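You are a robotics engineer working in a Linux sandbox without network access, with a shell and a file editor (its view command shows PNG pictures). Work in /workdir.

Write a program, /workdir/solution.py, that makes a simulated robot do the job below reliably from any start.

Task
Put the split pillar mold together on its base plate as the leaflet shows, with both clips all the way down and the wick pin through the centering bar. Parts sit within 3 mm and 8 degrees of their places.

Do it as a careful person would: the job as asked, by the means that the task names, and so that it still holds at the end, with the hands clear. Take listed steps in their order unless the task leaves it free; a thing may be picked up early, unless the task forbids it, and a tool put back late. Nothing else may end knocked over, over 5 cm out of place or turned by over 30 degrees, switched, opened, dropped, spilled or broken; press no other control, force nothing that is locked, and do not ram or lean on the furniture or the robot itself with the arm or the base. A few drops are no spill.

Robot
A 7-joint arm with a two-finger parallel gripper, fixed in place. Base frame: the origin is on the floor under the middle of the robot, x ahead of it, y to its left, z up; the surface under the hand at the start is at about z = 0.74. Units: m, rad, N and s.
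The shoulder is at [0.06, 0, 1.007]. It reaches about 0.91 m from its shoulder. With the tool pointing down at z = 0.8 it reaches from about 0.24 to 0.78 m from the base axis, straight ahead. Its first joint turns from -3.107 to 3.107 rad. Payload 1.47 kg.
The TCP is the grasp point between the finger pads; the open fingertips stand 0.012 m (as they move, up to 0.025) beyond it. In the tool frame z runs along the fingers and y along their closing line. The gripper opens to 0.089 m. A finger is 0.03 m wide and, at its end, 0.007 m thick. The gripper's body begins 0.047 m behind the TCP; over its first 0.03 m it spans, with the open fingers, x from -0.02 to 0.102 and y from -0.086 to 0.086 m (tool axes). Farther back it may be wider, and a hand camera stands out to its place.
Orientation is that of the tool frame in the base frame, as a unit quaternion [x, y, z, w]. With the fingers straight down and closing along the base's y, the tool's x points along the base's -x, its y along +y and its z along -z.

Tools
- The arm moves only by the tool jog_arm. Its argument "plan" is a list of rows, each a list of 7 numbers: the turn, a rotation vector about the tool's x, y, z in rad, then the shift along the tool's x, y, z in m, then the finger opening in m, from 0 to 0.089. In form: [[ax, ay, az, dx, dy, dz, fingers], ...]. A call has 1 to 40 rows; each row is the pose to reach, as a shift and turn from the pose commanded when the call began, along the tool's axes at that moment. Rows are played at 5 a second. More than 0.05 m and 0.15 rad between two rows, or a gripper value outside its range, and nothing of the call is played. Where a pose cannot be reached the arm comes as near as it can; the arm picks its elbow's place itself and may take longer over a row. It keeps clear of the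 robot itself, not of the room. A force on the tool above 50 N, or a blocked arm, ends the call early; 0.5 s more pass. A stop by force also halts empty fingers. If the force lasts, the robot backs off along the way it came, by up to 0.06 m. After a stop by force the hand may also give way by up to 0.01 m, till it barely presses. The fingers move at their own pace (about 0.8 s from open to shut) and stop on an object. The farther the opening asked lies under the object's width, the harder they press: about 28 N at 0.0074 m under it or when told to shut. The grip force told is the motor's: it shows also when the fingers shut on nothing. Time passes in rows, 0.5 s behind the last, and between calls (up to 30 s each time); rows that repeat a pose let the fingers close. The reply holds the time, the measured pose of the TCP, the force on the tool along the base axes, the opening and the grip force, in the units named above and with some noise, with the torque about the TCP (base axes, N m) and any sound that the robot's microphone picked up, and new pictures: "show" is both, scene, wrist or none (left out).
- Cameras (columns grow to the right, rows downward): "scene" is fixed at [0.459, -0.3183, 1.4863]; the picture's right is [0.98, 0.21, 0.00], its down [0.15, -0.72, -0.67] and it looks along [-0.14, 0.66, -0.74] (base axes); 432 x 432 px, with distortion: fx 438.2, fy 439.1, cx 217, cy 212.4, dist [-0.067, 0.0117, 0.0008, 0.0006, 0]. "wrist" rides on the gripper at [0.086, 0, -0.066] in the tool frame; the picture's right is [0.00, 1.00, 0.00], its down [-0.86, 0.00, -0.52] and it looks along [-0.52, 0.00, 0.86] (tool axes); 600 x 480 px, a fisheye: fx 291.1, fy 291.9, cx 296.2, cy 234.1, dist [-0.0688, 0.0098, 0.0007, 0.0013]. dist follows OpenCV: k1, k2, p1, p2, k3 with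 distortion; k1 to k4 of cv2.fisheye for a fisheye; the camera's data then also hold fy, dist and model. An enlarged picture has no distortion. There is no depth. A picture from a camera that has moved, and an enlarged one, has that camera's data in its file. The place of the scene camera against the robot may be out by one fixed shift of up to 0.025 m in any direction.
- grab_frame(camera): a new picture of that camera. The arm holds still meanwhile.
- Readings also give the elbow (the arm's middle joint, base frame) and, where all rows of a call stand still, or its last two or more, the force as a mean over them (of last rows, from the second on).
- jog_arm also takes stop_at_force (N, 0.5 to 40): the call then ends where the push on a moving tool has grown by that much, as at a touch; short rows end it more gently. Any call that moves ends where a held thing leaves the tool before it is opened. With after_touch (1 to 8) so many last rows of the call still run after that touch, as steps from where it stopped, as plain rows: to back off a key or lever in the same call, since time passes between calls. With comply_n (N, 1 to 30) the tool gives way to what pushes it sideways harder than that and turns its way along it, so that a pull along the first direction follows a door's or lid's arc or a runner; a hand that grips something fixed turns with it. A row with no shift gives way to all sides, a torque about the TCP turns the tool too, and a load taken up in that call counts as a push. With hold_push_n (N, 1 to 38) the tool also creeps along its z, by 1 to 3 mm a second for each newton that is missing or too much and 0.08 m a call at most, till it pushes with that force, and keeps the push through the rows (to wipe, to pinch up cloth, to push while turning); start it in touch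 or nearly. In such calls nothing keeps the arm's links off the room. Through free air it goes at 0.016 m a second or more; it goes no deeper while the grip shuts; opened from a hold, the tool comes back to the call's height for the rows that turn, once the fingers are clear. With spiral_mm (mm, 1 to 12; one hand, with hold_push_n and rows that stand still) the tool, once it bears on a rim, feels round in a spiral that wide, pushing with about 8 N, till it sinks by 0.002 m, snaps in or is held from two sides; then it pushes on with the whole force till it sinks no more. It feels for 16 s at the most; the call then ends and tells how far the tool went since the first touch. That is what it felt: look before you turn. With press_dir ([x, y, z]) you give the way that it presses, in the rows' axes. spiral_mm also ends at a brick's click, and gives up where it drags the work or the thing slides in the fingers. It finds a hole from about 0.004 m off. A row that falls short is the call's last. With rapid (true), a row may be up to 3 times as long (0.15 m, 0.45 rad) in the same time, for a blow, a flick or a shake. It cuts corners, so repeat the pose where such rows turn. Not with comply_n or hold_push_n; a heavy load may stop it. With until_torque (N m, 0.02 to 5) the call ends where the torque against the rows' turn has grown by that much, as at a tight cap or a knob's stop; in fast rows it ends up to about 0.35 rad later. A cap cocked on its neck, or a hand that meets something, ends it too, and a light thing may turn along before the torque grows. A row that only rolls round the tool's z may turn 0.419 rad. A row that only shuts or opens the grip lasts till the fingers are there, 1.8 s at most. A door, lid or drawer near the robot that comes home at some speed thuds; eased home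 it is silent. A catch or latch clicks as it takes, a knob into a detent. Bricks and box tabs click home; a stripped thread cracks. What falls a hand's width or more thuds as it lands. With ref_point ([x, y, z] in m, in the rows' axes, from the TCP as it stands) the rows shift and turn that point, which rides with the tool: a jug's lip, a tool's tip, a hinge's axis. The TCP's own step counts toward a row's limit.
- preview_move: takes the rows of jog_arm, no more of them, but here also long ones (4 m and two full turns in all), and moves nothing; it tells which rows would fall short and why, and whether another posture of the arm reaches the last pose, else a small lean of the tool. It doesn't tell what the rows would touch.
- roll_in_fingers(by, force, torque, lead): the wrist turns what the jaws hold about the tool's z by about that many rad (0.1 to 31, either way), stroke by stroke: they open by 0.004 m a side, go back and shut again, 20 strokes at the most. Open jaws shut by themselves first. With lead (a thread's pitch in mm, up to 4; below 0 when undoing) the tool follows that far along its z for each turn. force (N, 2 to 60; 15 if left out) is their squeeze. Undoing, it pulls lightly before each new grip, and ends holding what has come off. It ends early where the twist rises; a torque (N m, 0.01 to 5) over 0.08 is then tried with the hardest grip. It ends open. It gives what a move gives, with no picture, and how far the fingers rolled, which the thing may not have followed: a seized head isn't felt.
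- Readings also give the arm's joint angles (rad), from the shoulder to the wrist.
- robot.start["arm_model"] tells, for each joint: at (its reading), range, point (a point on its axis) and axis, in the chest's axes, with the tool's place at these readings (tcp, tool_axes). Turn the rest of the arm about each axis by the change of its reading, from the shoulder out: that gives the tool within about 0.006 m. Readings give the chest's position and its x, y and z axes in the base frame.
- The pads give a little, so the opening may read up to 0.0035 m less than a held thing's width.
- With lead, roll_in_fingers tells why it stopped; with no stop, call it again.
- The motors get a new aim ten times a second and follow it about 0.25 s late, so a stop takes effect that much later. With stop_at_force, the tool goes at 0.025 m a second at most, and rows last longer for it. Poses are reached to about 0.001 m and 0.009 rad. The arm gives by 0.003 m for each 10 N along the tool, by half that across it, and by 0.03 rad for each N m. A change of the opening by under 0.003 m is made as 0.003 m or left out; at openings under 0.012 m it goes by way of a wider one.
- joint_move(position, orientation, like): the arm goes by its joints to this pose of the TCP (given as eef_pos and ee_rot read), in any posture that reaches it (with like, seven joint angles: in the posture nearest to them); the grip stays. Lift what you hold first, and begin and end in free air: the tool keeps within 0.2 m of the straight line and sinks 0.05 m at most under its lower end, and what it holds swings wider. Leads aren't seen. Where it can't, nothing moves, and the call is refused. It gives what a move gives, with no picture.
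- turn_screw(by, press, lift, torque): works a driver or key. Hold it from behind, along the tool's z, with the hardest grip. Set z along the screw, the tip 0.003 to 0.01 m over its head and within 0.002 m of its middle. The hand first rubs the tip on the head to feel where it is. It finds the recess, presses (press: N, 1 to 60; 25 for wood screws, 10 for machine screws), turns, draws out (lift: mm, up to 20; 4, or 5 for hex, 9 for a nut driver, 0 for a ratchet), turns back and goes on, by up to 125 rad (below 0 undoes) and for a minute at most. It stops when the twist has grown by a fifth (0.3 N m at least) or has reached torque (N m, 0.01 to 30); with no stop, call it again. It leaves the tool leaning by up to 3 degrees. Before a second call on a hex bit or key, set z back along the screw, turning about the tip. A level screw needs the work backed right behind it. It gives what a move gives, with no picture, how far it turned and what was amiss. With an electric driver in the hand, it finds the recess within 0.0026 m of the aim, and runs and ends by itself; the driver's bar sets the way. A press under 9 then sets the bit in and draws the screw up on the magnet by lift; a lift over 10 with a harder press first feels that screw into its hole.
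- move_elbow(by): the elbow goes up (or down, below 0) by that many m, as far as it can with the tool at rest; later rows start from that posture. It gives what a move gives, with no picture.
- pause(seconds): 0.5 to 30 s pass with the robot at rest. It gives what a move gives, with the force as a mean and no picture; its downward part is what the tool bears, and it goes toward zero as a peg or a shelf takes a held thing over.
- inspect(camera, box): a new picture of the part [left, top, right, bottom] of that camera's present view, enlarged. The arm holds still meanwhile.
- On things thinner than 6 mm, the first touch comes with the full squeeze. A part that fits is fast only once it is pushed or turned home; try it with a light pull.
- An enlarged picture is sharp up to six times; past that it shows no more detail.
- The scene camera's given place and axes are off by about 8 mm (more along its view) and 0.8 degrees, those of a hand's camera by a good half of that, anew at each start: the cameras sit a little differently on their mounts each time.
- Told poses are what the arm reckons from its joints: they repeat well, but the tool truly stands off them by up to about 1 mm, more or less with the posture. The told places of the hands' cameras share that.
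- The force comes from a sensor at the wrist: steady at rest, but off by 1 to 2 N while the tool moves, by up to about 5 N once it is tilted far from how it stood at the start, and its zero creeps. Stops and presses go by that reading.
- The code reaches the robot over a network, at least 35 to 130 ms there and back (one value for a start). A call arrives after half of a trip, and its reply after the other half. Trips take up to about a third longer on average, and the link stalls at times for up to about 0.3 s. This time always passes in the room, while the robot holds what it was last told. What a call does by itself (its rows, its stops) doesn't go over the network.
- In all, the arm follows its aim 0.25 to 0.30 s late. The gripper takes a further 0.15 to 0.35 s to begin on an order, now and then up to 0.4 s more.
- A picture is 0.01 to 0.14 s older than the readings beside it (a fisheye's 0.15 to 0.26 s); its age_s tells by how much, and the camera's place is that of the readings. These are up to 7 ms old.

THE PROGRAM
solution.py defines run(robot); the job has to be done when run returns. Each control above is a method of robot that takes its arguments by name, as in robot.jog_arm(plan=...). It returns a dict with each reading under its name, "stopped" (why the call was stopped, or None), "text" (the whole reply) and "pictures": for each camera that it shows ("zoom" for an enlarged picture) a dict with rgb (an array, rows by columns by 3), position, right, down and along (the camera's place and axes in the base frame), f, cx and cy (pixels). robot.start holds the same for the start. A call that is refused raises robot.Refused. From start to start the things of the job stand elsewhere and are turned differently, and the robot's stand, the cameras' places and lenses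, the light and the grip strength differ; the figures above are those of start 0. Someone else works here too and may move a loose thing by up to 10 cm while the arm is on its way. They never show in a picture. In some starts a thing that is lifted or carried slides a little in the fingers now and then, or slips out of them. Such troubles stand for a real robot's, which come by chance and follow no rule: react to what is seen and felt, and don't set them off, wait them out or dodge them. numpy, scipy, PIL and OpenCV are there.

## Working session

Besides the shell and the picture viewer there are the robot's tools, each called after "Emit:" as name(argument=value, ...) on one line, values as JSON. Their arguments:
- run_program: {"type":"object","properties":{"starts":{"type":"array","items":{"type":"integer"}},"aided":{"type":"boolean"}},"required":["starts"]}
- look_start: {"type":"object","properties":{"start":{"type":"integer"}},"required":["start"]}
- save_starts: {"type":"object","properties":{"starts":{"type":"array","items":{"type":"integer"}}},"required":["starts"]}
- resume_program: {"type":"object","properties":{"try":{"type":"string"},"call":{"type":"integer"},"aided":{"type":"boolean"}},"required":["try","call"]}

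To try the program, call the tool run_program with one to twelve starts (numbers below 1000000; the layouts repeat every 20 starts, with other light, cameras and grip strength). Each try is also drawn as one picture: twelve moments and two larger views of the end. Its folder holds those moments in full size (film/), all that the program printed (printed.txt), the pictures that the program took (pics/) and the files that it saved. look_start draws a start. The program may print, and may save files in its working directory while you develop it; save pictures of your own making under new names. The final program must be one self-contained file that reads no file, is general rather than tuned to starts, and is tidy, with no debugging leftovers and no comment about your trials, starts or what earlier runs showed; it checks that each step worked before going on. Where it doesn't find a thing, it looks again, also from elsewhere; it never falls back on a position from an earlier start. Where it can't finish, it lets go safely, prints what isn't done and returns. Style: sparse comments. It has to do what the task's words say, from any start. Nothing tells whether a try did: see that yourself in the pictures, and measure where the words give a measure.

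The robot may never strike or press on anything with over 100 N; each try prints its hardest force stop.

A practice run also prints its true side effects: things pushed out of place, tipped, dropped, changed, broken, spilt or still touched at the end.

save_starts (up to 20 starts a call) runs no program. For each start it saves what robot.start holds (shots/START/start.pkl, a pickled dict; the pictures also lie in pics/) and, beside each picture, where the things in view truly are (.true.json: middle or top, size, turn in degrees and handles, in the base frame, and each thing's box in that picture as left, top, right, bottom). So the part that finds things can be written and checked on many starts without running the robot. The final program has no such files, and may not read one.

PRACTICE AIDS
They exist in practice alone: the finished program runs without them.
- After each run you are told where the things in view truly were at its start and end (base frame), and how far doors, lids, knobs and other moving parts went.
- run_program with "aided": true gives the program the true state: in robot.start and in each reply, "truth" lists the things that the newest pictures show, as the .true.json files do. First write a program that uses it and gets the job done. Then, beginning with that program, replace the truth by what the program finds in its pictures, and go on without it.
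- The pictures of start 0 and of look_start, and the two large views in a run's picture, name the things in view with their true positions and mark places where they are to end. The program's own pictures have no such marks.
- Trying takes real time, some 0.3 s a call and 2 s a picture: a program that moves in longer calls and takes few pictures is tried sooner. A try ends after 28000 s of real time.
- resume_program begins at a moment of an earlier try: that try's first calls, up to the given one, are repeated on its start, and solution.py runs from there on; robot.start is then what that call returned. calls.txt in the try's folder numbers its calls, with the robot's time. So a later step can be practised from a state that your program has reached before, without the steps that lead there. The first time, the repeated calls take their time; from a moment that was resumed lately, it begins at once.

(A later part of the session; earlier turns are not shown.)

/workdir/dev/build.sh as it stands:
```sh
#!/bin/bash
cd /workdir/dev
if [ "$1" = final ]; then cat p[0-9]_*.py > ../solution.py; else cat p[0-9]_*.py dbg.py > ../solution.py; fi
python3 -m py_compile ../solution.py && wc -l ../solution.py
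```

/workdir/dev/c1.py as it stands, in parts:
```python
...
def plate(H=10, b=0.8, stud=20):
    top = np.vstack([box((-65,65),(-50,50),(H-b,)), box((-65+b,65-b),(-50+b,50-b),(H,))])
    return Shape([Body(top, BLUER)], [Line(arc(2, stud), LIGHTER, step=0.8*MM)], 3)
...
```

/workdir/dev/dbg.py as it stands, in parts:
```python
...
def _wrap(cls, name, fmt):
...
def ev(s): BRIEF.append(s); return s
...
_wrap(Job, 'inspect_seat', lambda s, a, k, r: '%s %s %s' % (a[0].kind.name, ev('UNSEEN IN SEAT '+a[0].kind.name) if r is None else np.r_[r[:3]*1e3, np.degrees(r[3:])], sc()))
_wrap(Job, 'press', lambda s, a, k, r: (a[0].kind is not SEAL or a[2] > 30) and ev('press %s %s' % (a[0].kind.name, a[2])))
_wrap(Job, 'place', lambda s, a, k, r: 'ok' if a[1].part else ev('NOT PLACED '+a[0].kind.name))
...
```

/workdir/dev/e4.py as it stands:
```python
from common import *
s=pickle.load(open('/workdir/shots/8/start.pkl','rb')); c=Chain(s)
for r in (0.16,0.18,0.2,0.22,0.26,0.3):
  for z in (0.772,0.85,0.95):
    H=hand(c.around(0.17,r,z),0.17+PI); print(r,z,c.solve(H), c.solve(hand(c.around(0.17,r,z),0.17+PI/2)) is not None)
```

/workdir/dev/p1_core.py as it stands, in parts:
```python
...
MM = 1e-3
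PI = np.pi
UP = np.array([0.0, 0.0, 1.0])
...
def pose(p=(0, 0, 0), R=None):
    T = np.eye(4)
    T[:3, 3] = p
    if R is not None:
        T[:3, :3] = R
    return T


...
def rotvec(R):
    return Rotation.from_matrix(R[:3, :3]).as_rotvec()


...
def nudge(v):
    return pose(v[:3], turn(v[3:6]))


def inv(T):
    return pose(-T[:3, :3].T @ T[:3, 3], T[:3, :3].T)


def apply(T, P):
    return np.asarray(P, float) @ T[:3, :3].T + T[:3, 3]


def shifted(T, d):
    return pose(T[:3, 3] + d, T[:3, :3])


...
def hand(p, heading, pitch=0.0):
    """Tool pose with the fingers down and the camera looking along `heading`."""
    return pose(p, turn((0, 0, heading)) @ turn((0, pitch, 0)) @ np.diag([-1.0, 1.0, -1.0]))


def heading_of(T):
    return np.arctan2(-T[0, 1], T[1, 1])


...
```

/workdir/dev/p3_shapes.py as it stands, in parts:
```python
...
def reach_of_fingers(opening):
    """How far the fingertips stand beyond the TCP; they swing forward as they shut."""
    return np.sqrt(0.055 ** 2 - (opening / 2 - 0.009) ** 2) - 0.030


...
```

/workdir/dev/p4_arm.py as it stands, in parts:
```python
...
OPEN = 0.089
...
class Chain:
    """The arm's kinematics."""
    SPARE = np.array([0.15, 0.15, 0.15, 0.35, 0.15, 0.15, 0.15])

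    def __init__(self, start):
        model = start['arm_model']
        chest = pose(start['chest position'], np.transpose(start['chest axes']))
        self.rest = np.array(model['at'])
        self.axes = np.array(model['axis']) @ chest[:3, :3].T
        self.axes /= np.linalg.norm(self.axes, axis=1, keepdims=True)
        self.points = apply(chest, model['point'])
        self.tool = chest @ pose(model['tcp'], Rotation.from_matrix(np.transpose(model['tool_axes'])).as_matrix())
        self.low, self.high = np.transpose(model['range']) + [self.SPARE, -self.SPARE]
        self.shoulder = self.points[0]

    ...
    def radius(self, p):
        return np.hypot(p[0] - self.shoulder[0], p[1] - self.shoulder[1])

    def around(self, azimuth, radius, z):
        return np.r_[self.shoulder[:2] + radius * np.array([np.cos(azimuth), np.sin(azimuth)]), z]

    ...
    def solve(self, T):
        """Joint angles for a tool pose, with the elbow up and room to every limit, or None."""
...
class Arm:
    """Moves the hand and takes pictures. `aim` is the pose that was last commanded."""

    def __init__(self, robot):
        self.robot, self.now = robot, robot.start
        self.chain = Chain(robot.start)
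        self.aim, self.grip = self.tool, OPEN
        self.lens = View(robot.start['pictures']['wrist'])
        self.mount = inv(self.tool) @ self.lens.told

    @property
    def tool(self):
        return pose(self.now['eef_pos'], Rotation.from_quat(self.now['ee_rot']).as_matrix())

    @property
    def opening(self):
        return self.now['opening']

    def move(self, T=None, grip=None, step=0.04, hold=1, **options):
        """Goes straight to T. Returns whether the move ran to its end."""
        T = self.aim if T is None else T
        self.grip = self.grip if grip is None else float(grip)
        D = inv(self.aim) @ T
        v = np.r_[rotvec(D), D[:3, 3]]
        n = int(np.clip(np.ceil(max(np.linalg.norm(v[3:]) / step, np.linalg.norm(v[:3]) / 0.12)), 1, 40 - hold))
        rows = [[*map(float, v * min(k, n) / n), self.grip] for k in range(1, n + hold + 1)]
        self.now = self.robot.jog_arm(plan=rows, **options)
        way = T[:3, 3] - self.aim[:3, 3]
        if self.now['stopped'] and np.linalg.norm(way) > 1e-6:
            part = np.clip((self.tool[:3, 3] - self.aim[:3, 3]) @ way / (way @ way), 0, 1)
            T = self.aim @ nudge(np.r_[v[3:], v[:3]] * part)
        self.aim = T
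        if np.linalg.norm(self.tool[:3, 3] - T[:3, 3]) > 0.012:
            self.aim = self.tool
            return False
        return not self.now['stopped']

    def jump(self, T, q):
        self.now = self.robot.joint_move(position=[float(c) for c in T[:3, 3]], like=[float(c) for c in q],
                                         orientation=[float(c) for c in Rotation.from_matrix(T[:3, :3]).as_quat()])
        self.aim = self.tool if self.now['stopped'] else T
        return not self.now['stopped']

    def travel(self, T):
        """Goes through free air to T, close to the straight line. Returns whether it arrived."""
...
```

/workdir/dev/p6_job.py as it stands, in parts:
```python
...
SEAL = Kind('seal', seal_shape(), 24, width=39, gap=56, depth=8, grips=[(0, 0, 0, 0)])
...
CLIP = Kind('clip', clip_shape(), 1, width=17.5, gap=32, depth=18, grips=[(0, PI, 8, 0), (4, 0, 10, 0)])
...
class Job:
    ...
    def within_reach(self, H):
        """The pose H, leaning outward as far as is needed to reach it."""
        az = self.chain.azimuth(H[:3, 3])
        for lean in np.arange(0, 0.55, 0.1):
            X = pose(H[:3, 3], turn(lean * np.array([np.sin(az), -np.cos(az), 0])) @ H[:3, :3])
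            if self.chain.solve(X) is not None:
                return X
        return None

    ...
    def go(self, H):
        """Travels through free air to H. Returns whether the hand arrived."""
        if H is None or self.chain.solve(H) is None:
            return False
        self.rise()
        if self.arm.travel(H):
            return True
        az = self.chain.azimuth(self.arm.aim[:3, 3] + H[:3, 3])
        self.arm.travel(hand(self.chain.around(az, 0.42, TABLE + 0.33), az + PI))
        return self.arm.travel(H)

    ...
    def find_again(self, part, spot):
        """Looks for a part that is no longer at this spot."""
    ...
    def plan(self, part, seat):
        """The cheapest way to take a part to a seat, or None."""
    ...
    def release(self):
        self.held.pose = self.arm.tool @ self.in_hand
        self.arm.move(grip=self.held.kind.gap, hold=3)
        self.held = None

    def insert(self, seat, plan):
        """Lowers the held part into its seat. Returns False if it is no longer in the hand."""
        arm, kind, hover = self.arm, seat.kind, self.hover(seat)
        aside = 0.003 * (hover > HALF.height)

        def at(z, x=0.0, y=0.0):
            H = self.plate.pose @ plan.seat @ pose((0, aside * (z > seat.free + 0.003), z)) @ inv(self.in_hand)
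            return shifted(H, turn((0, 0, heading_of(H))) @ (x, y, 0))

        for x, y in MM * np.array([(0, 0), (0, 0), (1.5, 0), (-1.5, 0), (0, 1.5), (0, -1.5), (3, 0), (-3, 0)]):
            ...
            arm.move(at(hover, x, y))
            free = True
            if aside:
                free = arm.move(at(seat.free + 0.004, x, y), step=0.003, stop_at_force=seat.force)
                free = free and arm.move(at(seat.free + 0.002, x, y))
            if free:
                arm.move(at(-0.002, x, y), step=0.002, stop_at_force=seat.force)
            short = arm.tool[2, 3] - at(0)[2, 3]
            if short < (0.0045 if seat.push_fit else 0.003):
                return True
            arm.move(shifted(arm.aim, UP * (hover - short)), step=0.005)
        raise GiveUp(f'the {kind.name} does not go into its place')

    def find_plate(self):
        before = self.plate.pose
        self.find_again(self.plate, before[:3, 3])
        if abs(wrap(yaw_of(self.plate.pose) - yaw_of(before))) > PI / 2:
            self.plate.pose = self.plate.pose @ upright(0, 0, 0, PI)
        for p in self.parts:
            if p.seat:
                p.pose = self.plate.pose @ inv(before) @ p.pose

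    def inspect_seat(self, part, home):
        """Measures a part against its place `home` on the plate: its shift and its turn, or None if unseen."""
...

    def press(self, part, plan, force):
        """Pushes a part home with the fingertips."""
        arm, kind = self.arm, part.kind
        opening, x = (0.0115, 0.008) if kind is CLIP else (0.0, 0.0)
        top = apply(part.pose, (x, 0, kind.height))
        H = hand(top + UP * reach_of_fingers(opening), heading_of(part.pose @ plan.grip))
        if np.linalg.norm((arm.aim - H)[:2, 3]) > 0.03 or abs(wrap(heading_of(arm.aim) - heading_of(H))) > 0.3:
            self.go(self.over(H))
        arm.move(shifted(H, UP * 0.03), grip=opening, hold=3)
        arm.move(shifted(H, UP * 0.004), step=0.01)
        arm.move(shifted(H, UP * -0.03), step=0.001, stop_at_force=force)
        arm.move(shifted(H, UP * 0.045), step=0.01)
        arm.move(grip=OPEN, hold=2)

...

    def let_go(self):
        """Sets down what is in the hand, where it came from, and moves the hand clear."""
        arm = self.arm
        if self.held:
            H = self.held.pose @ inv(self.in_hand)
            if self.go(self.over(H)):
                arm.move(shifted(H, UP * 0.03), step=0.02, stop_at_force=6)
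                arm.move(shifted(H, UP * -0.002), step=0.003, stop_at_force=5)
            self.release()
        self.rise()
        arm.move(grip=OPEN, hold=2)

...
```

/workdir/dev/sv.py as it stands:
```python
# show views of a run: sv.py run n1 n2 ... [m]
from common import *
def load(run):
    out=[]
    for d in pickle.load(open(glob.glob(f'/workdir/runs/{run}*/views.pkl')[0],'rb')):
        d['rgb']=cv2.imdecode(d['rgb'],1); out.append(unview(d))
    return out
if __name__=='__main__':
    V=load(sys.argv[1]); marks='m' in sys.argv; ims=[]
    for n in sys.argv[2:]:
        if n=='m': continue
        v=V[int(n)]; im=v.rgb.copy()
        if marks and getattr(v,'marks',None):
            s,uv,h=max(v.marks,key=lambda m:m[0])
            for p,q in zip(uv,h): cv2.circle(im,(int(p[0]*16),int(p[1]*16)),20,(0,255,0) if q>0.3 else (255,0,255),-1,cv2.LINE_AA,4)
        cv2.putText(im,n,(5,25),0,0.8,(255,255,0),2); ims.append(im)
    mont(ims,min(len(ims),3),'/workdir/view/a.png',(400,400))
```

View /workdir/view/a.png

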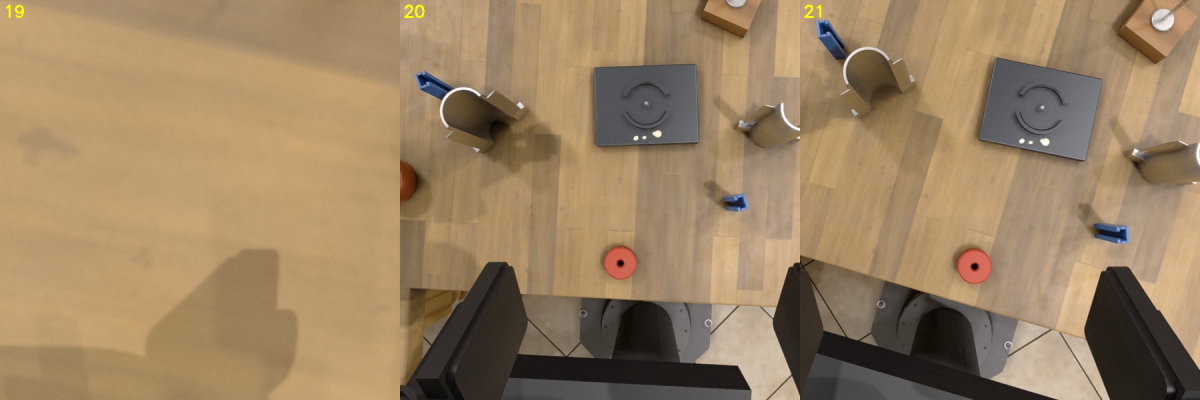

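```bash
cd /workdir/dev; python3 - <<'E'
import re
s=open('p4_arm.py').read()
s=s.replace("""    SPARE = np.array([0.15, 0.15, 0.15, 0.35, 0.15, 0.15, 0.15])
""","""    SPARE = np.array([[0.15, 0.15, 0.15, 0.35, 0.15, 0.15, 0.15], [-0.15, -0.15, -0.15, -0.1, -0.15, -0.15, -0.15]])
""").replace("np.transpose(model['range']) + [self.SPARE, -self.SPARE]","np.transpose(model['range']) + self.SPARE")
open('p4_arm.py','w').write(s)
E
python3 e4.py | awk '{print}' | head -18
```

```text
0.16 0.772 None False
0.16 0.85 None False
0.16 0.95 [ 0.169 -1.263  0.001  2.91   0.001  1.494 -0.001] True
0.18 0.772 None False
0.18 0.85 [-0.659 -1.524  0.946  3.059  0.944  1.573 -0.763] True
0.18 0.95 [ 0.169 -1.152  0.001  2.88   0.001  1.413 -0.001] True
0.2 0.772 None False
0.2 0.85 [-0.326 -1.045  0.618  3.059  0.592  1.115 -0.442] True
0.2 0.95 [ 0.169 -1.045  0.001  2.846  0.001  1.341 -0.001] True
0.22 0.772 [-0.526 -0.585  1.     3.059  0.901  0.636 -0.577] True
0.22 0.85 [ 0.17  -0.793  0.001  3.038  0.001  0.897 -0.   ] True
0.22 0.95 [ 0.169 -0.942  0.001  2.806  0.001  1.278 -0.001] True
0.26 0.772 [ 0.17  -0.248  0.001  2.988  0.001  0.401 -0.   ] True
0.26 0.85 [ 0.17  -0.572  0.001  2.92   0.001  0.794 -0.   ] True
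0.26 0.95 [ 0.169 -0.752  0.001  2.717  0.001  1.177 -0.001] True
0.3 0.772 [ 0.169 -0.113  0.001  2.854  0.001  0.401 -0.   ] True
0.3 0.85 [ 0.17  -0.394  0.001  2.796  0.001  0.74  -0.   ] True
0.3 0.95 [ 0.169 -0.581  0.001  2.615  0.001  1.107 -0.001] True
```

```bash
cd /workdir/dev; cat > t_arm3.py <<'E'

def run(robot):
    np.set_printoptions(precision=3, suppress=True)
    arm = Arm(robot); c = arm.chain
    def rep(t, ok, T): print(t, ok, 'err', (arm.tool - T)[:3, 3]*1e3, 'rot %.3f' % np.linalg.norm(rotvec(inv(T) @ arm.tool)), np.array(arm.now['joint angles']), arm.now['stopped'])
    for az, r, dh in ((0.17, 0.26, PI), (0.17, 0.23, PI), (0.17, 0.24, PI/2), (0.9, 0.23, PI), (0.6, 0.3, 0.0), (0.6, 0.3, 0.2)):
        T = hand(c.around(az, r, 0.98), az + dh); rep('travel', arm.travel(T), T)
        T = hand(c.around(az, r, 0.79), az + dh); print('  ik', c.solve(T)); rep('  down', arm.move(T, hold=2), T)
        T = hand(c.around(az, r, 0.98), az + dh); arm.move(T)
    T = hand(c.around(0.6, 0.6, 1.0), 0.6 + PI); arm.travel(T)
    r = robot.jog_arm(plan=[[0,0,0,0.04*k,0,0,0.089] for k in range(1,7)]); print(r['text'][:330])
    r = robot.jog_arm(plan=[[0,0,0,-0.04*k,0,0,0.089] for k in range(1,3)]); print(r['text'][:200], c.radius(r['eef_pos']))
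E
cat p1_core.py p2_fit.py p3_shapes.py p4_arm.py t_arm3.py > ../solution.py
```

```text
(no output)
```

Emit:
run_program(starts=[8])

```text
start 8: the program ran to its end; ended at 56 s after 25 calls; force stops 0; side effects: none; picture: runs/019_start8/film.png
truly, at the start (base frame, m): mold base plate middle [0.521, 0.025, 0.75], turned -85.0 degrees; mold seal middle [0.398, 0.057, 0.748], turned -110.0 degrees; wick pin middle [0.655, -0.079, 0.82], turned -111.0 degrees; mold half middle [0.488, 0.213, 0.79], turned -43.0 degrees; mold half middle [0.488, -0.131, 0.79], turned 82.0 degrees; mold clip middle [0.404, -0.088, 0.769], turned -70.0 degrees; mold clip middle [0.523, 0.276, 0.769], turned 115.0 degrees; pouring collar middle [0.409, 0.344, 0.754], turned 73.0 degrees; centering bar middle [0.709, -0.177, 0.748], turned 33.0 degrees; wick pin holder middle [0.655, -0.079, 0.751], turned -111.0 degrees
truly, at the end (base frame, m): mold base plate middle [0.521, 0.025, 0.75], turned -85.0 degrees; mold seal middle [0.398, 0.057, 0.748], turned -110.0 degrees; wick pin middle [0.655, -0.079, 0.82], turned -111.0 degrees; mold half middle [0.488, 0.213, 0.79], turned -43.0 degrees; mold half middle [0.488, -0.131, 0.79], turned 82.0 degrees; mold clip middle [0.404, -0.088, 0.769], turned -70.0 degrees; mold clip middle [0.523, 0.276, 0.769], turned 115.0 degrees; pouring collar middle [0.409, 0.344, 0.754], turned 73.0 degrees; centering bar middle [0.709, -0.177, 0.748], turned 33.0 degrees; fall candle middle [0.427, 0.59, 0.824], turned -86.0 degrees; pillar mold leaflet middle [0.818, 0.192, 0.873], turned -87.0 degrees; fall candle middle [0.435, 0.732, 0.824], turned -83.0 degrees
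travel True err [-0.252 -0.163 -0.1  ] rot 0.003 [ 0.162 -0.771  0.007  2.641  0.003  1.271 -0.005] None
  ik [ 0.17  -0.338  0.001  2.981  0.001  0.498 -0.   ]
  down True err [-0.052 -0.463  0.3  ] rot 0.003 [ 0.157 -0.34   0.014  2.983  0.007  0.499 -0.009] None
travel True err [-0.284  0.212  0.2  ] rot 0.004 [ 0.157 -0.906  0.012  2.705  0.009  1.339 -0.01 ] None
  ik [-0.217 -0.515  0.541  3.059  0.475  0.591 -0.309]
  down True err [0.116 0.312 0.1  ] rot 0.003 [ 0.157 -0.478  0.021  3.082  0.016  0.538 -0.01 ] None
travel True err [0.06 0.22 0.  ] rot 0.002 [ 0.183 -0.855 -0.009  2.683 -0.009  1.316  1.58 ] None
  ik [ 0.166 -0.427  0.006  3.048  0.005  0.521  1.567]
  down True err [-0.44  0.22  0.  ] rot 0.002 [ 0.161 -0.429  0.016  3.049  0.01   0.524  1.564] None
travel True err [-0.67  -0.141  0.2  ] rot 0.004 [ 0.908 -0.904  0.     2.704 -0.005  1.34   0.009] None
  ik [ 0.513 -0.515  0.541  3.059  0.475  0.591 -0.31 ]
  down True err [-0.67   0.059  0.3  ] rot 0.003 [ 0.892 -0.478  0.017  3.081  0.01   0.541  0.002] None
travel True err [0.099 0.431 0.4  ] rot 0.004 [ 1.061 -0.653 -0.382  2.534 -0.243  1.237 -2.904] None
  ik [ 1.254 -0.239 -0.724  2.84  -0.332  0.506 -2.904]
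  down True err [-0.401 -0.369 -0.1  ] rot 0.004 [ 1.107 -0.216 -0.557  2.843 -0.243  0.497 -2.965] None
travel True err [-0.001  0.031 -0.1  ] rot 0.002 [ 0.518 -0.607  0.072  2.545  0.044  1.201  2.902] None
  ik [ 0.485 -0.189  0.126  2.848  0.052  0.482  2.904]
  down True err [-0.801  0.331 -0.1  ] rot 0.001 [ 0.506 -0.188  0.106  2.85   0.042  0.48   2.913] None
clock: 54.4
eef_pos: [0.6202, 0.3836, 0.9992]
ee_rot: [0.956, 0.295, 0.0, -0.001]
ft_force: [0.0, 0.0, -0.2]
moment: [-0.01, 0.0, -0.01]
opening: 0.0888
finger_force: 0.1
joint angles: [0.597, 1.009, 0.01, 0.415, -0.007, 1.719, 0.003]
elbow: [0.2881, 0.1559, 1.1189]
out of reach, approached as far as the arm can: row 3 (row 3: t
clock: 55.9
eef_pos: [0.5539, 0.3377, 1.0]
ee_rot: [0.956, 0.295, 0.001, -0.001]
ft_force: [-0.1, 0.2, 0.1]
moment: [-0.02, -0.01, -0.01]
opening: 0.0888
finger_force: 0.0
joint angles: [0.588, 0.431, 0.5982962899567403
```

```bash
cd /workdir/dev; python3 - <<'E'
s=open('p4_arm.py').read()
old=s[s.index("        way = T[:3, 3] - self.aim[:3, 3]\n"):s.index("    def jump(")]
new='''        way, done = T[:3, 3] - self.aim[:3, 3], not self.now['stopped']
        if not done and np.linalg.norm(way) > 1e-6:
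            part = np.clip((self.tool[:3, 3] - self.aim[:3, 3]) @ way / (way @ way), 0, 1)
            T = self.aim @ nudge(np.r_[v[3:], v[:3]] * part)
        astray = np.linalg.norm(self.tool[:3, 3] - T[:3, 3]) > 0.012 and np.linalg.norm(self.force) < 10
        if astray or 'now the measured one' in self.now['text'] or 'out of reach' in self.now['text']:
            T, done = self.tool, False
        self.aim = T
        return done

    def push(self, floor, limit, firm):
        """Pushes straight down in small steps, yielding sideways so that nothing is wedged.

        Ends at the force `limit`, or at `firm` once the TCP is down at `floor`. Returns the height over that.
        """
        zero = self.force
        self.move(shifted(self.aim, UP * (floor - 0.003 - self.aim[2, 3])), step=0.001, stop_at_force=3)
        for _ in range(60):
            force, height = self.force - zero, self.tool[2, 3] - floor
            if force[2] > (firm if height < 0.0012 else limit) or height < -0.003:
                break
            if not self.move(shifted(self.aim, np.r_[force[:2] / 4500, -MM])):
                break
        return self.tool[2, 3] - floor

'''
s=s.replace(old,new).replace('''    @property
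    def opening(self):''','''    @property
    def force(self):
        return np.array(self.now['ft_force'])

    @property
    def opening(self):''')
open('p4_arm.py','w').write(s)

s=open('p6_job.py').read()
old=s[s.index("    def press(self"):s.index("    def let_go(")]
new='''    def press(self, kind, plan):
        """Pushes a part home with the fingertips. Returns how high it then stands."""
        arm, T = self.arm, self.plate.pose @ plan.seat
        opening, x = (0.0125, 0.008) if kind is CLIP else (0.02, 0.0)
        H = hand(apply(T, (x, 0, kind.height)) + UP * reach_of_fingers(opening), heading_of(T @ plan.grip))
        arm.move(shifted(H, UP * 0.025), grip=opening, hold=3)
        arm.move(shifted(H, UP * 0.008), step=0.01, hold=2)
        height = arm.push(H[2, 3], 38, 18)
        arm.move(shifted(H, UP * 0.002), step=0.004)
        arm.move(shifted(H, UP * 0.045), step=0.015)
        arm.move(grip=OPEN, hold=2)
        return height

    def place(self, part, seat, plan):
        """Puts the held part in its seat and checks that it sits there."""
        arm, kind = self.arm, part.kind
        height = self.insert(seat, plan)
        self.release()
        arm.move(shifted(arm.aim, UP * (kind.depth + 0.03)), step=0.015)
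        if height is not None:
            if kind is SEAL or seat.push_fit and height > 0.0015:
                height = self.press(kind, plan)
            off = self.inspect_seat(part, plan.seat)
            if off is not None:
                if np.hypot(*off[:2]) < 0.0025 and np.linalg.norm(off[3:]) < 0.1 and off[2] < 0.005 and height < 0.0022:
                    part.pose, part.seat, seat.part = self.plate.pose @ plan.seat, seat, part
                return
        self.find_again(part, part.pose[:3, 3])

'''
s=s.replace(old,new)
s=s.replace('''        """Lowers the held part into its seat. Returns False if it is no longer in the hand."""''','''        """Lowers the held part into its seat. Returns how high it stands, or None if it has left the hand."""''')
old=s[s.index("    def insert(self"):s.index("    def find_plate(")]
new=old.replace("return False","return None").replace("""(0.0045 if seat.push_fit else 0.003):
                return True""","""(0.0055 if seat.push_fit else 0.0022):
                return short""")
s=s.replace(old,new)
open('p6_job.py','w').write(s)

s=open('dbg.py').read()
s=s.replace("""_wrap(Job, 'press', lambda s, a, k, r: (a[0].kind is not SEAL or a[2] > 30) and ev('press %s %s' % (a[0].kind.name, a[2])))""",
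"""_wrap(Job, 'press', lambda s, a, k, r: (ev if a[0] is not SEAL or r > 0.001 else str)('press %s %.1f' % (a[0].name, r*1e3)))
_wrap(Job, 'insert', lambda s, a, k, r: 'lost' if r is None else 'short %.1f' % (r*1e3))
_wrap(Arm, 'push', lambda s, a, k, r: 'F %s' % s.force)""")
open('dbg.py','w').write(s)
E
./build.sh
```

```text
1294 ../solution.py
```

Emit:
run_program(starts=[55,53,43,49,48,57])

```text
start 55: the program ran to its end; ended at 383 s after 286 calls; force stops 0; side effects: none; picture: runs/020_start55/film.png
truly, at the start (base frame, m): mold base plate middle [0.479, 0.384, 0.75], turned 43.0 degrees; mold seal middle [0.347, 0.345, 0.748], turned -172.0 degrees; wick pin middle [0.623, 0.268, 0.82], turned -82.0 degrees; mold half middle [0.496, 0.526, 0.79], turned -21.0 degrees; mold half middle [0.777, 0.283, 0.79], turned 125.0 degrees; mold clip middle [0.535, 0.304, 0.769], turned -83.0 degrees; mold clip middle [0.371, 0.625, 0.769], turned 131.0 degrees; pouring collar middle [0.192, 0.658, 0.754], turned 91.0 degrees; centering bar middle [0.622, 0.131, 0.748], turned 18.0 degrees; wick pin holder middle [0.623, 0.268, 0.751], turned -82.0 degrees
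truly, at the end (base frame, m): mold base plate middle [0.479, 0.384, 0.75], turned 43.0 degrees; wick pin middle [0.479, 0.384, 0.827], turned -81.0 degrees; mold half middle [0.471, 0.393, 0.803], turned 43.0 degrees; mold half middle [0.487, 0.375, 0.803], turned -137.0 degrees; mold clip middle [0.454, 0.361, 0.8], turned -137.0 degrees; mold clip middle [0.503, 0.407, 0.8], turned 43.0 degrees; pouring collar middle [0.479, 0.384, 0.856], turned 100.0 degrees; centering bar middle [0.478, 0.384, 0.871], turned 41.0 degrees; wick pin holder middle [0.623, 0.268, 0.751], turned -82.0 degrees; pillar mold leaflet middle [0.553, 0.739, 0.873], turned -39.0 degrees; sample candle pair middle [0.841, 0.53, 0.834], turned 135.0 degrees
The mold is put together.
STOP stopped in row 4: the held thing left the tool; the commande; NOT HELD half; again half | real 378 s

start 53: the program ran to its end; ended at 439 s after 359 calls; force stops 0; side effects: none; picture: runs/020_start53/film.png
truly, at the start (base frame, m): mold base plate middle [0.337, 0.358, 0.75], turned -15.0 degrees; mold seal middle [0.333, 0.532, 0.748], turned -102.0 degrees; wick pin middle [0.513, 0.417, 0.82], turned -45.0 degrees; mold half middle [0.228, 0.575, 0.79], turned -22.0 degrees; mold half middle [0.504, 0.236, 0.79], turned 146.0 degrees; mold clip middle [0.491, 0.321, 0.769], turned -69.0 degrees; mold clip middle [0.246, 0.464, 0.769], turned 151.0 degrees; pouring collar middle [0.274, 0.735, 0.754], turned 167.0 degrees; centering bar middle [0.517, 0.136, 0.748], turned 111.0 degrees; wick pin holder middle [0.513, 0.417, 0.751], turned -45.0 degrees
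truly, at the end (base frame, m): mold base plate middle [0.337, 0.358, 0.75], turned -15.0 degrees; wick pin middle [0.337, 0.359, 0.827], turned -48.0 degrees; mold half middle [0.34, 0.37, 0.803], turned -15.0 degrees; mold half middle [0.334, 0.346, 0.803], turned 165.0 degrees; mold clip middle [0.305, 0.367, 0.8], turned 166.0 degrees; pouring collar middle [0.337, 0.358, 0.856], turned 173.0 degrees; centering bar middle [0.517, 0.136, 0.748], turned 111.0 degrees
Stopped: the collar was not found
Not in place: collar, centering bar
press clip -0.1; NOT HELD collar; jump refused; TRAVEL FAILED [ 353.3 -241.8 1060. ] 140.5 None; jump refused; TRAVEL FAILED [ 353.3 -241.8 1060. ] 140.5 None; jump refused; TRAVEL FAILED [-101.6  343.9 1060. ] -64.8 None; jump refused; TRAVEL FAILED [-101.6  343.9 1060. ] -64.8 None | real 403 s

start 43: the program ran to its end; ended at 407 s after 287 calls; force stops 0; side effects: none; picture: runs/020_start43/film.png
truly, at the start (base frame, m): mold base plate middle [0.369, 0.425, 0.75], turned -20.0 degrees; mold seal middle [0.131, 0.482, 0.748], turned 176.0 degrees; wick pin middle [0.587, 0.472, 0.82], turned -81.0 degrees; mold half middle [0.277, 0.618, 0.79], turned -71.0 degrees; mold half middle [0.636, 0.253, 0.79], turned 116.0 degrees; mold clip middle [0.42, 0.257, 0.769], turned -53.0 degrees; mold clip middle [0.223, 0.556, 0.769], turned -168.0 degrees; pouring collar middle [0.112, 0.619, 0.754], turned 8.0 degrees; centering bar middle [0.482, 0.318, 0.748], turned 130.0 degrees
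truly, at the end (base frame, m): mold base plate middle [0.369, 0.425, 0.75], turned -20.0 degrees; wick pin middle [0.369, 0.426, 0.827], turned -94.0 degrees; mold half middle [0.373, 0.438, 0.803], turned -19.0 degrees; mold half middle [0.365, 0.414, 0.803], turned 161.0 degrees; mold clip middle [0.401, 0.415, 0.8], turned -19.0 degrees; mold clip middle [0.337, 0.437, 0.8], turned 161.0 degrees; pouring collar middle [0.37, 0.426, 0.856], turned 10.0 degrees; centering bar middle [0.37, 0.426, 0.871], turned 160.0 degrees; wick pin holder middle [0.594, 0.482, 0.751], turned -81.0 degrees; pillar mold leaflet middle [0.457, 0.738, 0.873], turned -36.0 degrees; sample candle pair middle [0.771, 0.53, 0.834], turned 135.0 degrees
The mold is put together.
unseen collar; again collar | real 390 s

start 49: the program ran to its end; ended at 531 s after 405 calls; force stops 0; side effects: none; picture: runs/020_start49/film.png
truly, at the start (base frame, m): mold base plate middle [0.611, -0.309, 0.75], turned -94.0 degrees; mold seal middle [0.45, 0.142, 0.748], turned 79.0 degrees; wick pin middle [0.56, -0.132, 0.82], turned -91.0 degrees; mold half middle [0.521, 0.102, 0.79], turned -109.0 degrees; mold half middle [0.501, -0.255, 0.79], turned 64.0 degrees; mold clip middle [0.419, -0.046, 0.769], turned -93.0 degrees; mold clip middle [0.326, 0.264, 0.769], turned 81.0 degrees; pouring collar middle [0.569, 0.239, 0.754], turned -88.0 degrees; centering bar middle [0.419, -0.369, 0.748], turned 14.0 degrees; wick pin holder middle [0.56, -0.132, 0.751], turned -91.0 degrees; pillar mold leaflet middle [0.782, 0.18, 0.873], turned -71.0 degrees
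truly, at the end (base frame, m): mold base plate middle [0.611, -0.309, 0.75], turned -94.0 degrees; wick pin middle [0.613, -0.303, 0.835], turned -99.0 degrees; mold half middle [0.624, -0.311, 0.803], turned -95.0 degrees; mold half middle [0.599, -0.309, 0.803], turned 85.0 degrees; mold clip middle [0.609, -0.343, 0.8], turned -95.0 degrees; mold clip middle [0.615, -0.277, 0.8], turned 85.0 degrees; pouring collar middle [0.612, -0.309, 0.856], turned -82.0 degrees; centering bar middle [0.419, -0.37, 0.748], turned 13.0 degrees; wick pin holder middle [0.56, -0.132, 0.751], turned -91.0 degrees
Stopped: the centering bar does not go into its place
Not in place: centering bar
unseen seal; again seal; press clip 0.8; press clip 0.5 | real 578 s

start 48: the program ran to its end; ended at 360 s after 273 calls; force stops 0; side effects: none; picture: runs/020_start48/film.png
truly, at the start (base frame, m): mold base plate middle [0.521, 0.025, 0.75], turned -85.0 degrees; mold seal middle [0.398, 0.057, 0.748], turned -110.0 degrees; wick pin middle [0.655, -0.079, 0.82], turned -111.0 degrees; mold half middle [0.488, 0.213, 0.79], turned -43.0 degrees; mold half middle [0.488, -0.131, 0.79], turned 82.0 degrees; mold clip middle [0.404, -0.088, 0.769], turned -70.0 degrees; mold clip middle [0.523, 0.276, 0.769], turned 115.0 degrees; pouring collar middle [0.409, 0.344, 0.754], turned 73.0 degrees; centering bar middle [0.709, -0.177, 0.748], turned 33.0 degrees; wick pin holder middle [0.655, -0.079, 0.751], turned -111.0 degrees
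truly, at the end (base frame, m): mold base plate middle [0.521, 0.025, 0.75], turned -85.0 degrees; wick pin middle [0.522, 0.025, 0.827], turned -114.0 degrees; mold half middle [0.534, 0.026, 0.803], turned -86.0 degrees; mold half middle [0.509, 0.024, 0.803], turned 94.0 degrees; mold clip middle [0.524, -0.009, 0.8], turned -85.0 degrees; mold clip middle [0.519, 0.059, 0.8], turned 94.0 degrees; pouring collar middle [0.521, 0.025, 0.856], turned 94.0 degrees; centering bar middle [0.521, 0.025, 0.871], turned 95.0 degrees; wick pin holder middle [0.655, -0.079, 0.751], turned -111.0 degrees; pillar mold leaflet middle [0.818, 0.192, 0.873], turned -87.0 degrees; sample candle pair middle [0.82, -0.17, 0.834], turned 90.0 degrees
The mold is put together.
 | real 356 s

start 57: the program ran to its end; ended at 347 s after 263 calls; force stops 0; side effects: none; picture: runs/020_start57/film.png
truly, at the start (base frame, m): mold base plate middle [0.378, 0.412, 0.75], turned 177.0 degrees; mold seal middle [0.538, 0.384, 0.748], turned 92.0 degrees; wick pin middle [0.609, 0.436, 0.82], turned -82.0 degrees; mold half middle [0.211, 0.491, 0.79], turned -26.0 degrees; mold half middle [0.469, 0.141, 0.79], turned 145.0 degrees; mold clip middle [0.408, 0.278, 0.769], turned -72.0 degrees; mold clip middle [0.061, 0.449, 0.769], turned -177.0 degrees; pouring collar middle [0.262, 0.604, 0.754], turned 150.0 degrees; centering bar middle [0.578, 0.14, 0.748], turned 70.0 degrees
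truly, at the end (base frame, m): mold base plate middle [0.378, 0.412, 0.75], turned 177.0 degrees; wick pin middle [0.379, 0.413, 0.827], turned -64.0 degrees; mold half middle [0.379, 0.425, 0.803], turned -2.0 degrees; mold half middle [0.378, 0.4, 0.803], turned 178.0 degrees; mold clip middle [0.412, 0.411, 0.8], turned -2.0 degrees; mold clip middle [0.345, 0.414, 0.8], turned 177.0 degrees; pouring collar middle [0.379, 0.413, 0.856], turned 142.0 degrees; centering bar middle [0.379, 0.413, 0.871], turned -3.0 degrees; wick pin holder middle [0.619, 0.44, 0.751], turned -82.0 degrees; pillar mold leaflet middle [0.455, 0.773, 0.873], turned -45.0 degrees; sample candle pair middle [0.735, 0.495, 0.834], turned 135.0 degrees
The mold is put together.
jump refused; TRAVEL FAILED [-141.3  413.6 1060. ] -64.1 None; jump refused; TRAVEL FAILED [-141.3  413.6 1060. ] -64.1 None | real 338 s
```

```bash
cd /workdir/runs; echo == 53; sed -n '/---- collar/,$p' 020_start53/trace.txt | grep -v detect | head -20 | cut -c1-170; echo == 49; sed -n '/---- wick/,$p' 020_start49/trace.txt | grep -v "see base\|see clip\|see half\|see collar" | cut -c1-150 | head -90
```

```text
== 53
  314 choose ---- collar cost 2.1 lean 8.0 roll 0.14
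  324 see collar True [273.7 736.4 740. ] 7.9 #67 0.55/154 0.58/154
  326 see collar True [273.7 736.8 740. ] -2.9 #68 0.48/155 0.51/154
  328 move True z 0.7787 F [-0.6, -0.4, 0.0] o 0.0720  
  332 see_held True o 0.0580 at [ 4.5  1.2 38.2] tilt [-10.4  -1.2] #69 0.44/128 0.44/128 0.44/127 0.44/128 0.36/135 0.33/139
  341 see_held True o 0.0580 at [ 4.4  1.3 38.2] tilt [-10.7  -1.7] #70 0.43/127 0.43/128 0.43/127 0.43/128 0.36/140 0.34/136
  343 see_held NOT HELD collar o 0.0580 at [ 4.4  1.3 38.2] tilt [-10.7  -1.7] #71 0.41/127 0.39/128 0.42/128 0.39/128 0.35/138 0.39/137
  336 insert lost
jump refused it found no way there; nothing moved [-0.225, -0.443, -0.014, 2.414, -0.007, 0.632, 0.003] [-0.7 -0.8 -0.   2.6 -0.   0.7  0. ]
  375 travel TRAVEL FAILED [ 353.3 -241.8 1060. ] 140.5 None
jump refused it found no way there; nothing moved [-0.372, -0.208, -0.037, 1.965, -0.009, 1.379, 0.009] [-0.7 -0.8 -0.   2.6 -0.   0.7  0. ]
  378 travel TRAVEL FAILED [ 353.3 -241.8 1060. ] 140.5 None
jump refused it found no way there; nothing moved [1.669, -0.756, 0.035, 2.615, 0.04, 0.744, -0.028] [ 2.  -0.8  0.   2.6  0.   0.7 -0. ]
  400 travel TRAVEL FAILED [-101.6  343.9 1060. ] -64.8 None
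jump refused it found no way there; nothing moved [1.67, -0.202, 0.099, 1.958, 0.017, 1.384, -0.012] [ 2.  -0.8  0.   2.6  0.   0.7 -0. ]
  402 travel TRAVEL FAILED [-101.6  343.9 1060. ] -64.8 None
== 49
  130 choose ---- wick pin cost 0.0 lean 0.0 roll 0.00
  139 see wick pin True [ 560.2 -132.9  754. ] -11.3 #31 0.75/132 0.75/132
  141 see wick pin True [ 560.4 -133.5  754. ] -10.5 #32 0.75/132 0.75/132
  142 move True z 0.8748 F [-0.2, -0.4, 0.4] o 0.0260  
  147 see_held True o 0.0040 at [ -1.7  -0.2 124. ] tilt [ 1.4 -0. ] #33 0.73/106
  152 see_held True o 0.0040 at [ -5.7  -0.1 130.5] tilt [ 0.7 -0.1] #34 0.82/106
  155 see_held True o 0.0040 at [ -5.7  -0.2 130.8] tilt [-0. -0.] #35 0.85/106
  156 move True z 0.8900 F [-0.3, -0.4, 0.2] o 0.0040  
  151 insert short -1.8
  162 inspect_seat wick pin [-0.7  0.2 -6.3 -0.1 -0.1 -0.1] #38 0.83/132 0.83/132
  151 place ok
  164 choose ---- half cost 1.0 lean 0.0 roll 0.00
  172 move True z 0.8512 F [-0.3, -0.1, 0.2] o 0.0620  
  176 see_held True o 0.0488 at [-11.2  -0.5 110.2] tilt [-0.2  0.2] #41 0.69/190
  182 see_held True o 0.0488 at [-11.2  -0.5 110.1] tilt [-0.1  0.2] #42 0.69/189
  184 see_held True o 0.0488 at [-11.3  -0.5 110.3] tilt [-0.2  0.2] #43 0.63/190
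  185 move True z 0.8644 F [-1.5, 0.5, 4.5] o 0.0488  
  179 insert short 1.1
  192 inspect_seat half [ 0.4  0.8  1.3  0.1 -0.2  0.1] #46 0.65/235 0.65/235
  179 place ok
  193 choose ---- half cost 2.7 lean 0.0 roll 0.00
  205 move True z 0.8516 F [-0.6, -0.7, 0.3] o 0.0620  
  208 see_held True o 0.0488 at [-14.9  -0.3 110.5] tilt [0.2 0. ] #49 0.54/191 0.54/192 0.23/200 0.26/187 0.14/192 0.14/184
  215 see_held True o 0.0488 at [-14.9  -0.3 110.4] tilt [ 0.2 -0.1] #50 0.61/191 0.61/191 0.27/204 0.34/186 0.19/198 0.20/186
  217 see_held True o 0.0488 at [-14.9  -0.3 110.5] tilt [ 0.2 -0.1] #51 0.64/192
  218 move True z 0.8870 F [-0.7, -0.6, -1.0] o 0.0488  
  226 move False z 0.8734 F [-0.8, -0.6, 0.9] o 0.0488 stopped in row 11: the force on the tool changed by as much as was ask 
  234 see_held True o 0.0488 at [-12.9  -0.3 110.5] tilt [-1. -0.] #53 0.64/193
  235 see_held True o 0.0488 at [-12.9  -0.3 110.5] tilt [-1.1 -0. ] #54 0.62/193
  236 move True z 0.8862 F [-0.6, -0.4, -0.9] o 0.0488  
  244 move False z 0.8728 F [-0.7, -0.5, 0.6] o 0.0488 stopped in row 11: the force on the tool changed by as much as was ask 
  251 see_held True o 0.0488 at [-11.9  -0.4 110.5] tilt [-1.7 -0. ] #56 0.60/193 0.60/194 0.27/204 0.33/187 0.18/197 0.17/188
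  253 see_held True o 0.0488 at [-12.   -0.3 110.4] tilt [-1.6 -0. ] #57 0.62/193
  254 move True z 0.8860 F [-0.4, -0.5, -0.5] o 0.0488  
  262 move False z 0.8731 F [-0.8, -0.5, 0.1] o 0.0488 stopped in row 10: the force on the tool changed by as much as was ask 
  269 see_held True o 0.0488 at [ -9.1  -0.3 110.3] tilt [-3.4 -0. ] #59 0.60/195 0.60/196 0.60/195 0.31/188 0.25/200 0.17/190
  270 see_held True o 0.0488 at [ -9.1  -0.3 110.3] tilt [-3.4 -0.1] #60 0.60/195 0.60/196 0.60/195 0.31/189 0.19/199 0.22/192
  272 move True z 0.8850 F [-0.7, -0.9, -0.9] o 0.0488  
  280 move True z 0.8641 F [-0.7, -0.5, 3.4] o 0.0488  
  212 insert short 1.5
  286 inspect_seat half [-0.2  0.9  1.7  0.  -0.1 -0.1] #63 0.52/238 0.52/238
  212 place ok
  287 choose ---- clip cost 2.0 lean 0.0 roll 0.00
  296 move True z 0.8050 F [-0.5, -0.3, 0.5] o 0.0319  
  300 see_held True o 0.0176 at [-7.2 -0.4 63.3] tilt [0.4 0.2] #66 0.79/110
  307 see_held True o 0.0176 at [-7.2 -0.3 63.3] tilt [0.5 0.1] #67 0.74/109
  309 see_held True o 0.0176 at [-7.2 -0.3 63.3] tilt [0.5 0.2] #68 0.76/109
  310 move True z 0.8360 F [-1.9, 0.1, 4.5] o 0.0176  
  304 insert short 1.6
  325 move False z 0.8548 F [-0.3, -0.3, 0.5] o 0.0121 stopped in row 12: the force on the tool changed by as much as was ask 
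  325 push F [-2.2  0.5 18.8]
  322 press press clip 0.8
  348 inspect_seat clip [ 0.7  0.3  1.9 -0.   0.4  0.1] #71 0.85/199 0.85/199
  304 place ok
  349 choose ---- clip cost 2.7 lean 0.0 roll 0.00
  359 move True z 0.8048 F [-0.8, -0.7, -0.2] o 0.0317  
  363 see_held True o 0.0176 at [-7.  -0.1 64.1] tilt [-0.2  0.1] #74 0.77/110
  371 see_held True o 0.0176 at [-6.8 -0.2 63.7] tilt [ 0.2 -0.1] #75 0.74/111
  374 see_held True o 0.0176 at [-6.7 -0.1 63.5] tilt [ 0.3 -0.1] #76 0.77/111
  375 move True z 0.8361 F [-2.5, 0.5, 5.1] o 0.0176  
  367 insert short 1.6
  390 move False z 0.8546 F [-0.9, -0.9, 0.9] o 0.0121 stopped in row 12: the force on the tool changed by as much as was ask 
  390 push F [-2.5  0.6 19.5]
  387 press press clip 0.5
  413 inspect_seat clip [-0.  -0.9  2.  -0.2 -0.2 -0.4] #79 0.84/199 0.84/199
  367 place ok
  414 choose ---- collar cost 0.0 lean 0.0 roll 0.00
  426 move True z 0.7772 F [-0.7, -0.5, 0.2] o 0.0719  
  429 see_held True o 0.0572 at [ 1.9 -0.3 35.5] tilt [-0.4  0.2] #82 0.61/118 0.41/122 0.61/118 0.50/121 0.38/124 0.48/121
  436 see_held True o 0.0572 at [ 2.  -0.3 35.5] tilt [-0.4  0.3] #83 0.61/118 0.61/118 0.62/117 0.48/118 0.36/116 0.31/126
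  438 see_held True o 0.0572 at [ 1.8 -0.3 35.6] tilt [-0.3  0.3] #84 0.65/118
  439 move True z 0.8792 F [-2.2, -0.9, 4.7] o 0.0572  
  433 insert short 1.6
  446 inspect_seat collar [ 0.8 -0.5  2.  -0.7 -0.3 -0.7] #87 0.70/153 0.70/153
  433 place ok
  447 choose ---- centering bar cost 0.2 lean 0.0 roll 0.00
  453 see centering bar True [ 418.7 -370.   740. ] 13.6 #88 0.74/127 0.74/127
  455 see centering bar True [ 418.4 -370.1  740. ] 13.5 #89 0.70/127 0.70/127
  456 move True z 0.7728 F [-0.9, -0.4, -0.1] o 0.0317  
  460 see_held True o 0.0161 at [ 0.5 -0.  31.9] tilt [-0.2 -0.1] #90 0.69/91
  465 see_held True o 0.0161 at [-1.3 -0.2 33.1] tilt [-0.1  0. ] #91 0.66/91
  467 see_held True o 0.0161 at [ 0.2 -0.2 32. ] tilt [0.1 0.1] #92 0.75/91
  468 move False z 0.9268 F [-0.9, -0.5, 1.1] o 0.0161 stopped in row 8: the force on the tool changed by as much as was aske 
  471 see_held True o 0.0161 at [ 0.4 -0.2 31.9] tilt [-0.1  0.2] #94 0.75/91
  472 see_held True o 0.0161 at [ 0.4 -0.2 31.9] tilt [-0.1  0.3] #95 0.75/91
  474 move False z 0.9268 F [-1.0, -0.4, 1.2] o 0.0161 stopped in row 8: the force on the tool changed by as much as was aske 
  477 see_held True o 0.0161 at [ 0.5 -0.2 31.8] tilt [-0.2  0.1] #97 0.76/91
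  478 see_held True o 0.0161 at [ 0.5 -0.2 31.9] tilt [-0.2 -0. ] #98 0.74/91
  480 move False z 0.9269 F [-1.1, -0.5, 0.7] o 0.0161 stopped in row 8: the force on the tool changed by as much as was aske 
  483 see_held True o 0.0161 at [-1.1 -0.2 33. ] tilt [-0.1  0. ] #100 0.67/91
```

```bash
cd /workdir/runs; for k in 43 57; do echo == $k; sed -n '/---- wick/,/place/p' 020_start$k/trace.txt | cut -c1-150; done; echo == 55; grep -B8 -A12 "left the tool" 020_start55/trace.txt | cut -c1-160
```

```text
== 43
  114 choose ---- wick pin cost 1.0 lean 0.0 roll 0.10
  120 see wick pin True [585.9 471.4 754. ] 4.4 #27 0.71/132 0.71/133
  122 see wick pin True [586.2 471.2 754. ] 8.6 #28 0.72/132 0.72/132
  124 move True z 0.8754 F [0.2, -0.2, -0.1] o 0.0256  
  129 see_held True o 0.0040 at [ -0.7   0.4 121. ] tilt [-0.   0.3] #29 0.80/107
  134 see_held True o 0.0040 at [ -0.6   0.4 120.8] tilt [-0.2  0.3] #30 0.75/108
  137 see_held True o 0.0040 at [ -0.1   0.5 119.5] tilt [-0.2  0.3] #31 0.84/108
  137 see base plate True [368.2 424.5 740. ] 160.4 #32 0.82/138 0.82/138
  138 move False z 0.8818 F [0.2, 0.1, 0.1] o 0.0040 stopped in row 12: the force on the tool changed by as much as was ask 
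  132 insert short 1.3
  147 see base plate True [368.7 424.5 740. ] 160.4 #33 0.81/144 0.81/144
  146 inspect_seat wick pin [ 0.1 -0.2  1.7 -0.  -0.1  0. ] #34 0.83/132 0.83/132
  132 place ok
== 57
  102 choose ---- wick pin cost 1.0 lean 0.0 roll 0.10
  113 see wick pin True [608.5 435.4 754. ] 4.5 #25 0.70/132 0.70/132
  115 see wick pin True [608.4 435.3 754. ] -3.5 #26 0.71/132 0.72/133
  116 move True z 0.8751 F [0.1, 0.3, 0.8] o 0.0255  
  121 see_held True o 0.0038 at [ -1.2   0.4 122.9] tilt [ 1.1 -0. ] #27 0.74/104
  127 see_held True o 0.0038 at [ -1.    0.3 122.6] tilt [0.8 0.1] #28 0.77/106
  129 see_held True o 0.0038 at [  0.1   0.3 120.2] tilt [0.3 0.2] #29 0.83/105
  129 see base plate True [377.9 412.6 740. ] 177.1 #30 0.83/139 0.83/139
  130 move False z 0.8819 F [-0.2, 0.0, 0.9] o 0.0038 stopped in row 12: the force on the tool changed by as much as was ask 
  125 insert short 0.7
  138 see base plate True [378.1 412.2 740. ] 177.1 #31 0.81/144 0.81/144
  137 inspect_seat wick pin [ 0.7  0.3  1.4 -0.1 -0.1  0. ] #32 0.83/132 0.83/132
  125 place ok
== 55
  159 insert short 1.2
  174 see base plate True [478.8 383.4 740. ] 43.4 #41 0.67/142 0.67/142
  173 inspect_seat half [ 0.8 -0.   1.4  0.1 -0.1  0. ] #42 0.71/235 0.71/235
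  159 place ok
  174 choose ---- half cost 3.6 lean 17.0 roll 0.07
  184 see half True [788.  290.2 740. ] 125.4 #43 0.48/241 0.48/241
  186 see half True [788.2 290.3 740. ] 125.4 #44 0.45/241 0.44/241
  187 move True z 0.8528 F [0.0, 0.2, 0.4] o 0.0619  
  189 move False z 0.8633 F [0.2, 0.3, 0.4] o 0.0000 stopped in row 4: the held thing left the tool; the commanded pose is  
  191 see_held NOT HELD half o 0.0000 at [ 11.3  -0.  114.5] tilt [-16.5   0. ] #44 0.45/241 0.44/241
  205 detect half [800.2 290.2 740. ] 113.0
  195 find_again again half
  205 choose ---- half cost 5.5 lean 17.0 roll 0.01
  211 see half True [801.4 290.4 740. ] 113.2 #47 0.51/241 0.51/241
  212 see half True [801.  290.4 740. ] 113.1 #48 0.45/241 0.45/241
  214 move True z 0.8524 F [0.1, 0.2, 0.6] o 0.0616  
  217 see_held True o 0.0488 at [ 12.6   0.1 112.7] tilt [-17.   -0.3] #49 0.71/210
  223 see_held True o 0.0488 at [ 12.6   0.2 112.5] tilt [-16.9  -0.3] #50 0.68/210
  225 see_held True o 0.0488 at [ 12.6   0.1 112.7] tilt [-17.   -0.3] #51 0.68/210
  225 see base plate True [479.  383.8 740. ] 43.3 #52 0.80/110 0.80/110
  226 move True z 0.8875 F [0.5, 0.0, -0.5] o 0.0488  
```

```bash
cd /workdir/dev; python3 sv.py 020_start49 33 35 38 46 55 63 m; cp ../view/a.png ../view/b.png; python3 sv.py 020_start53 67 69 71 m
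```

```text
(no output)
```

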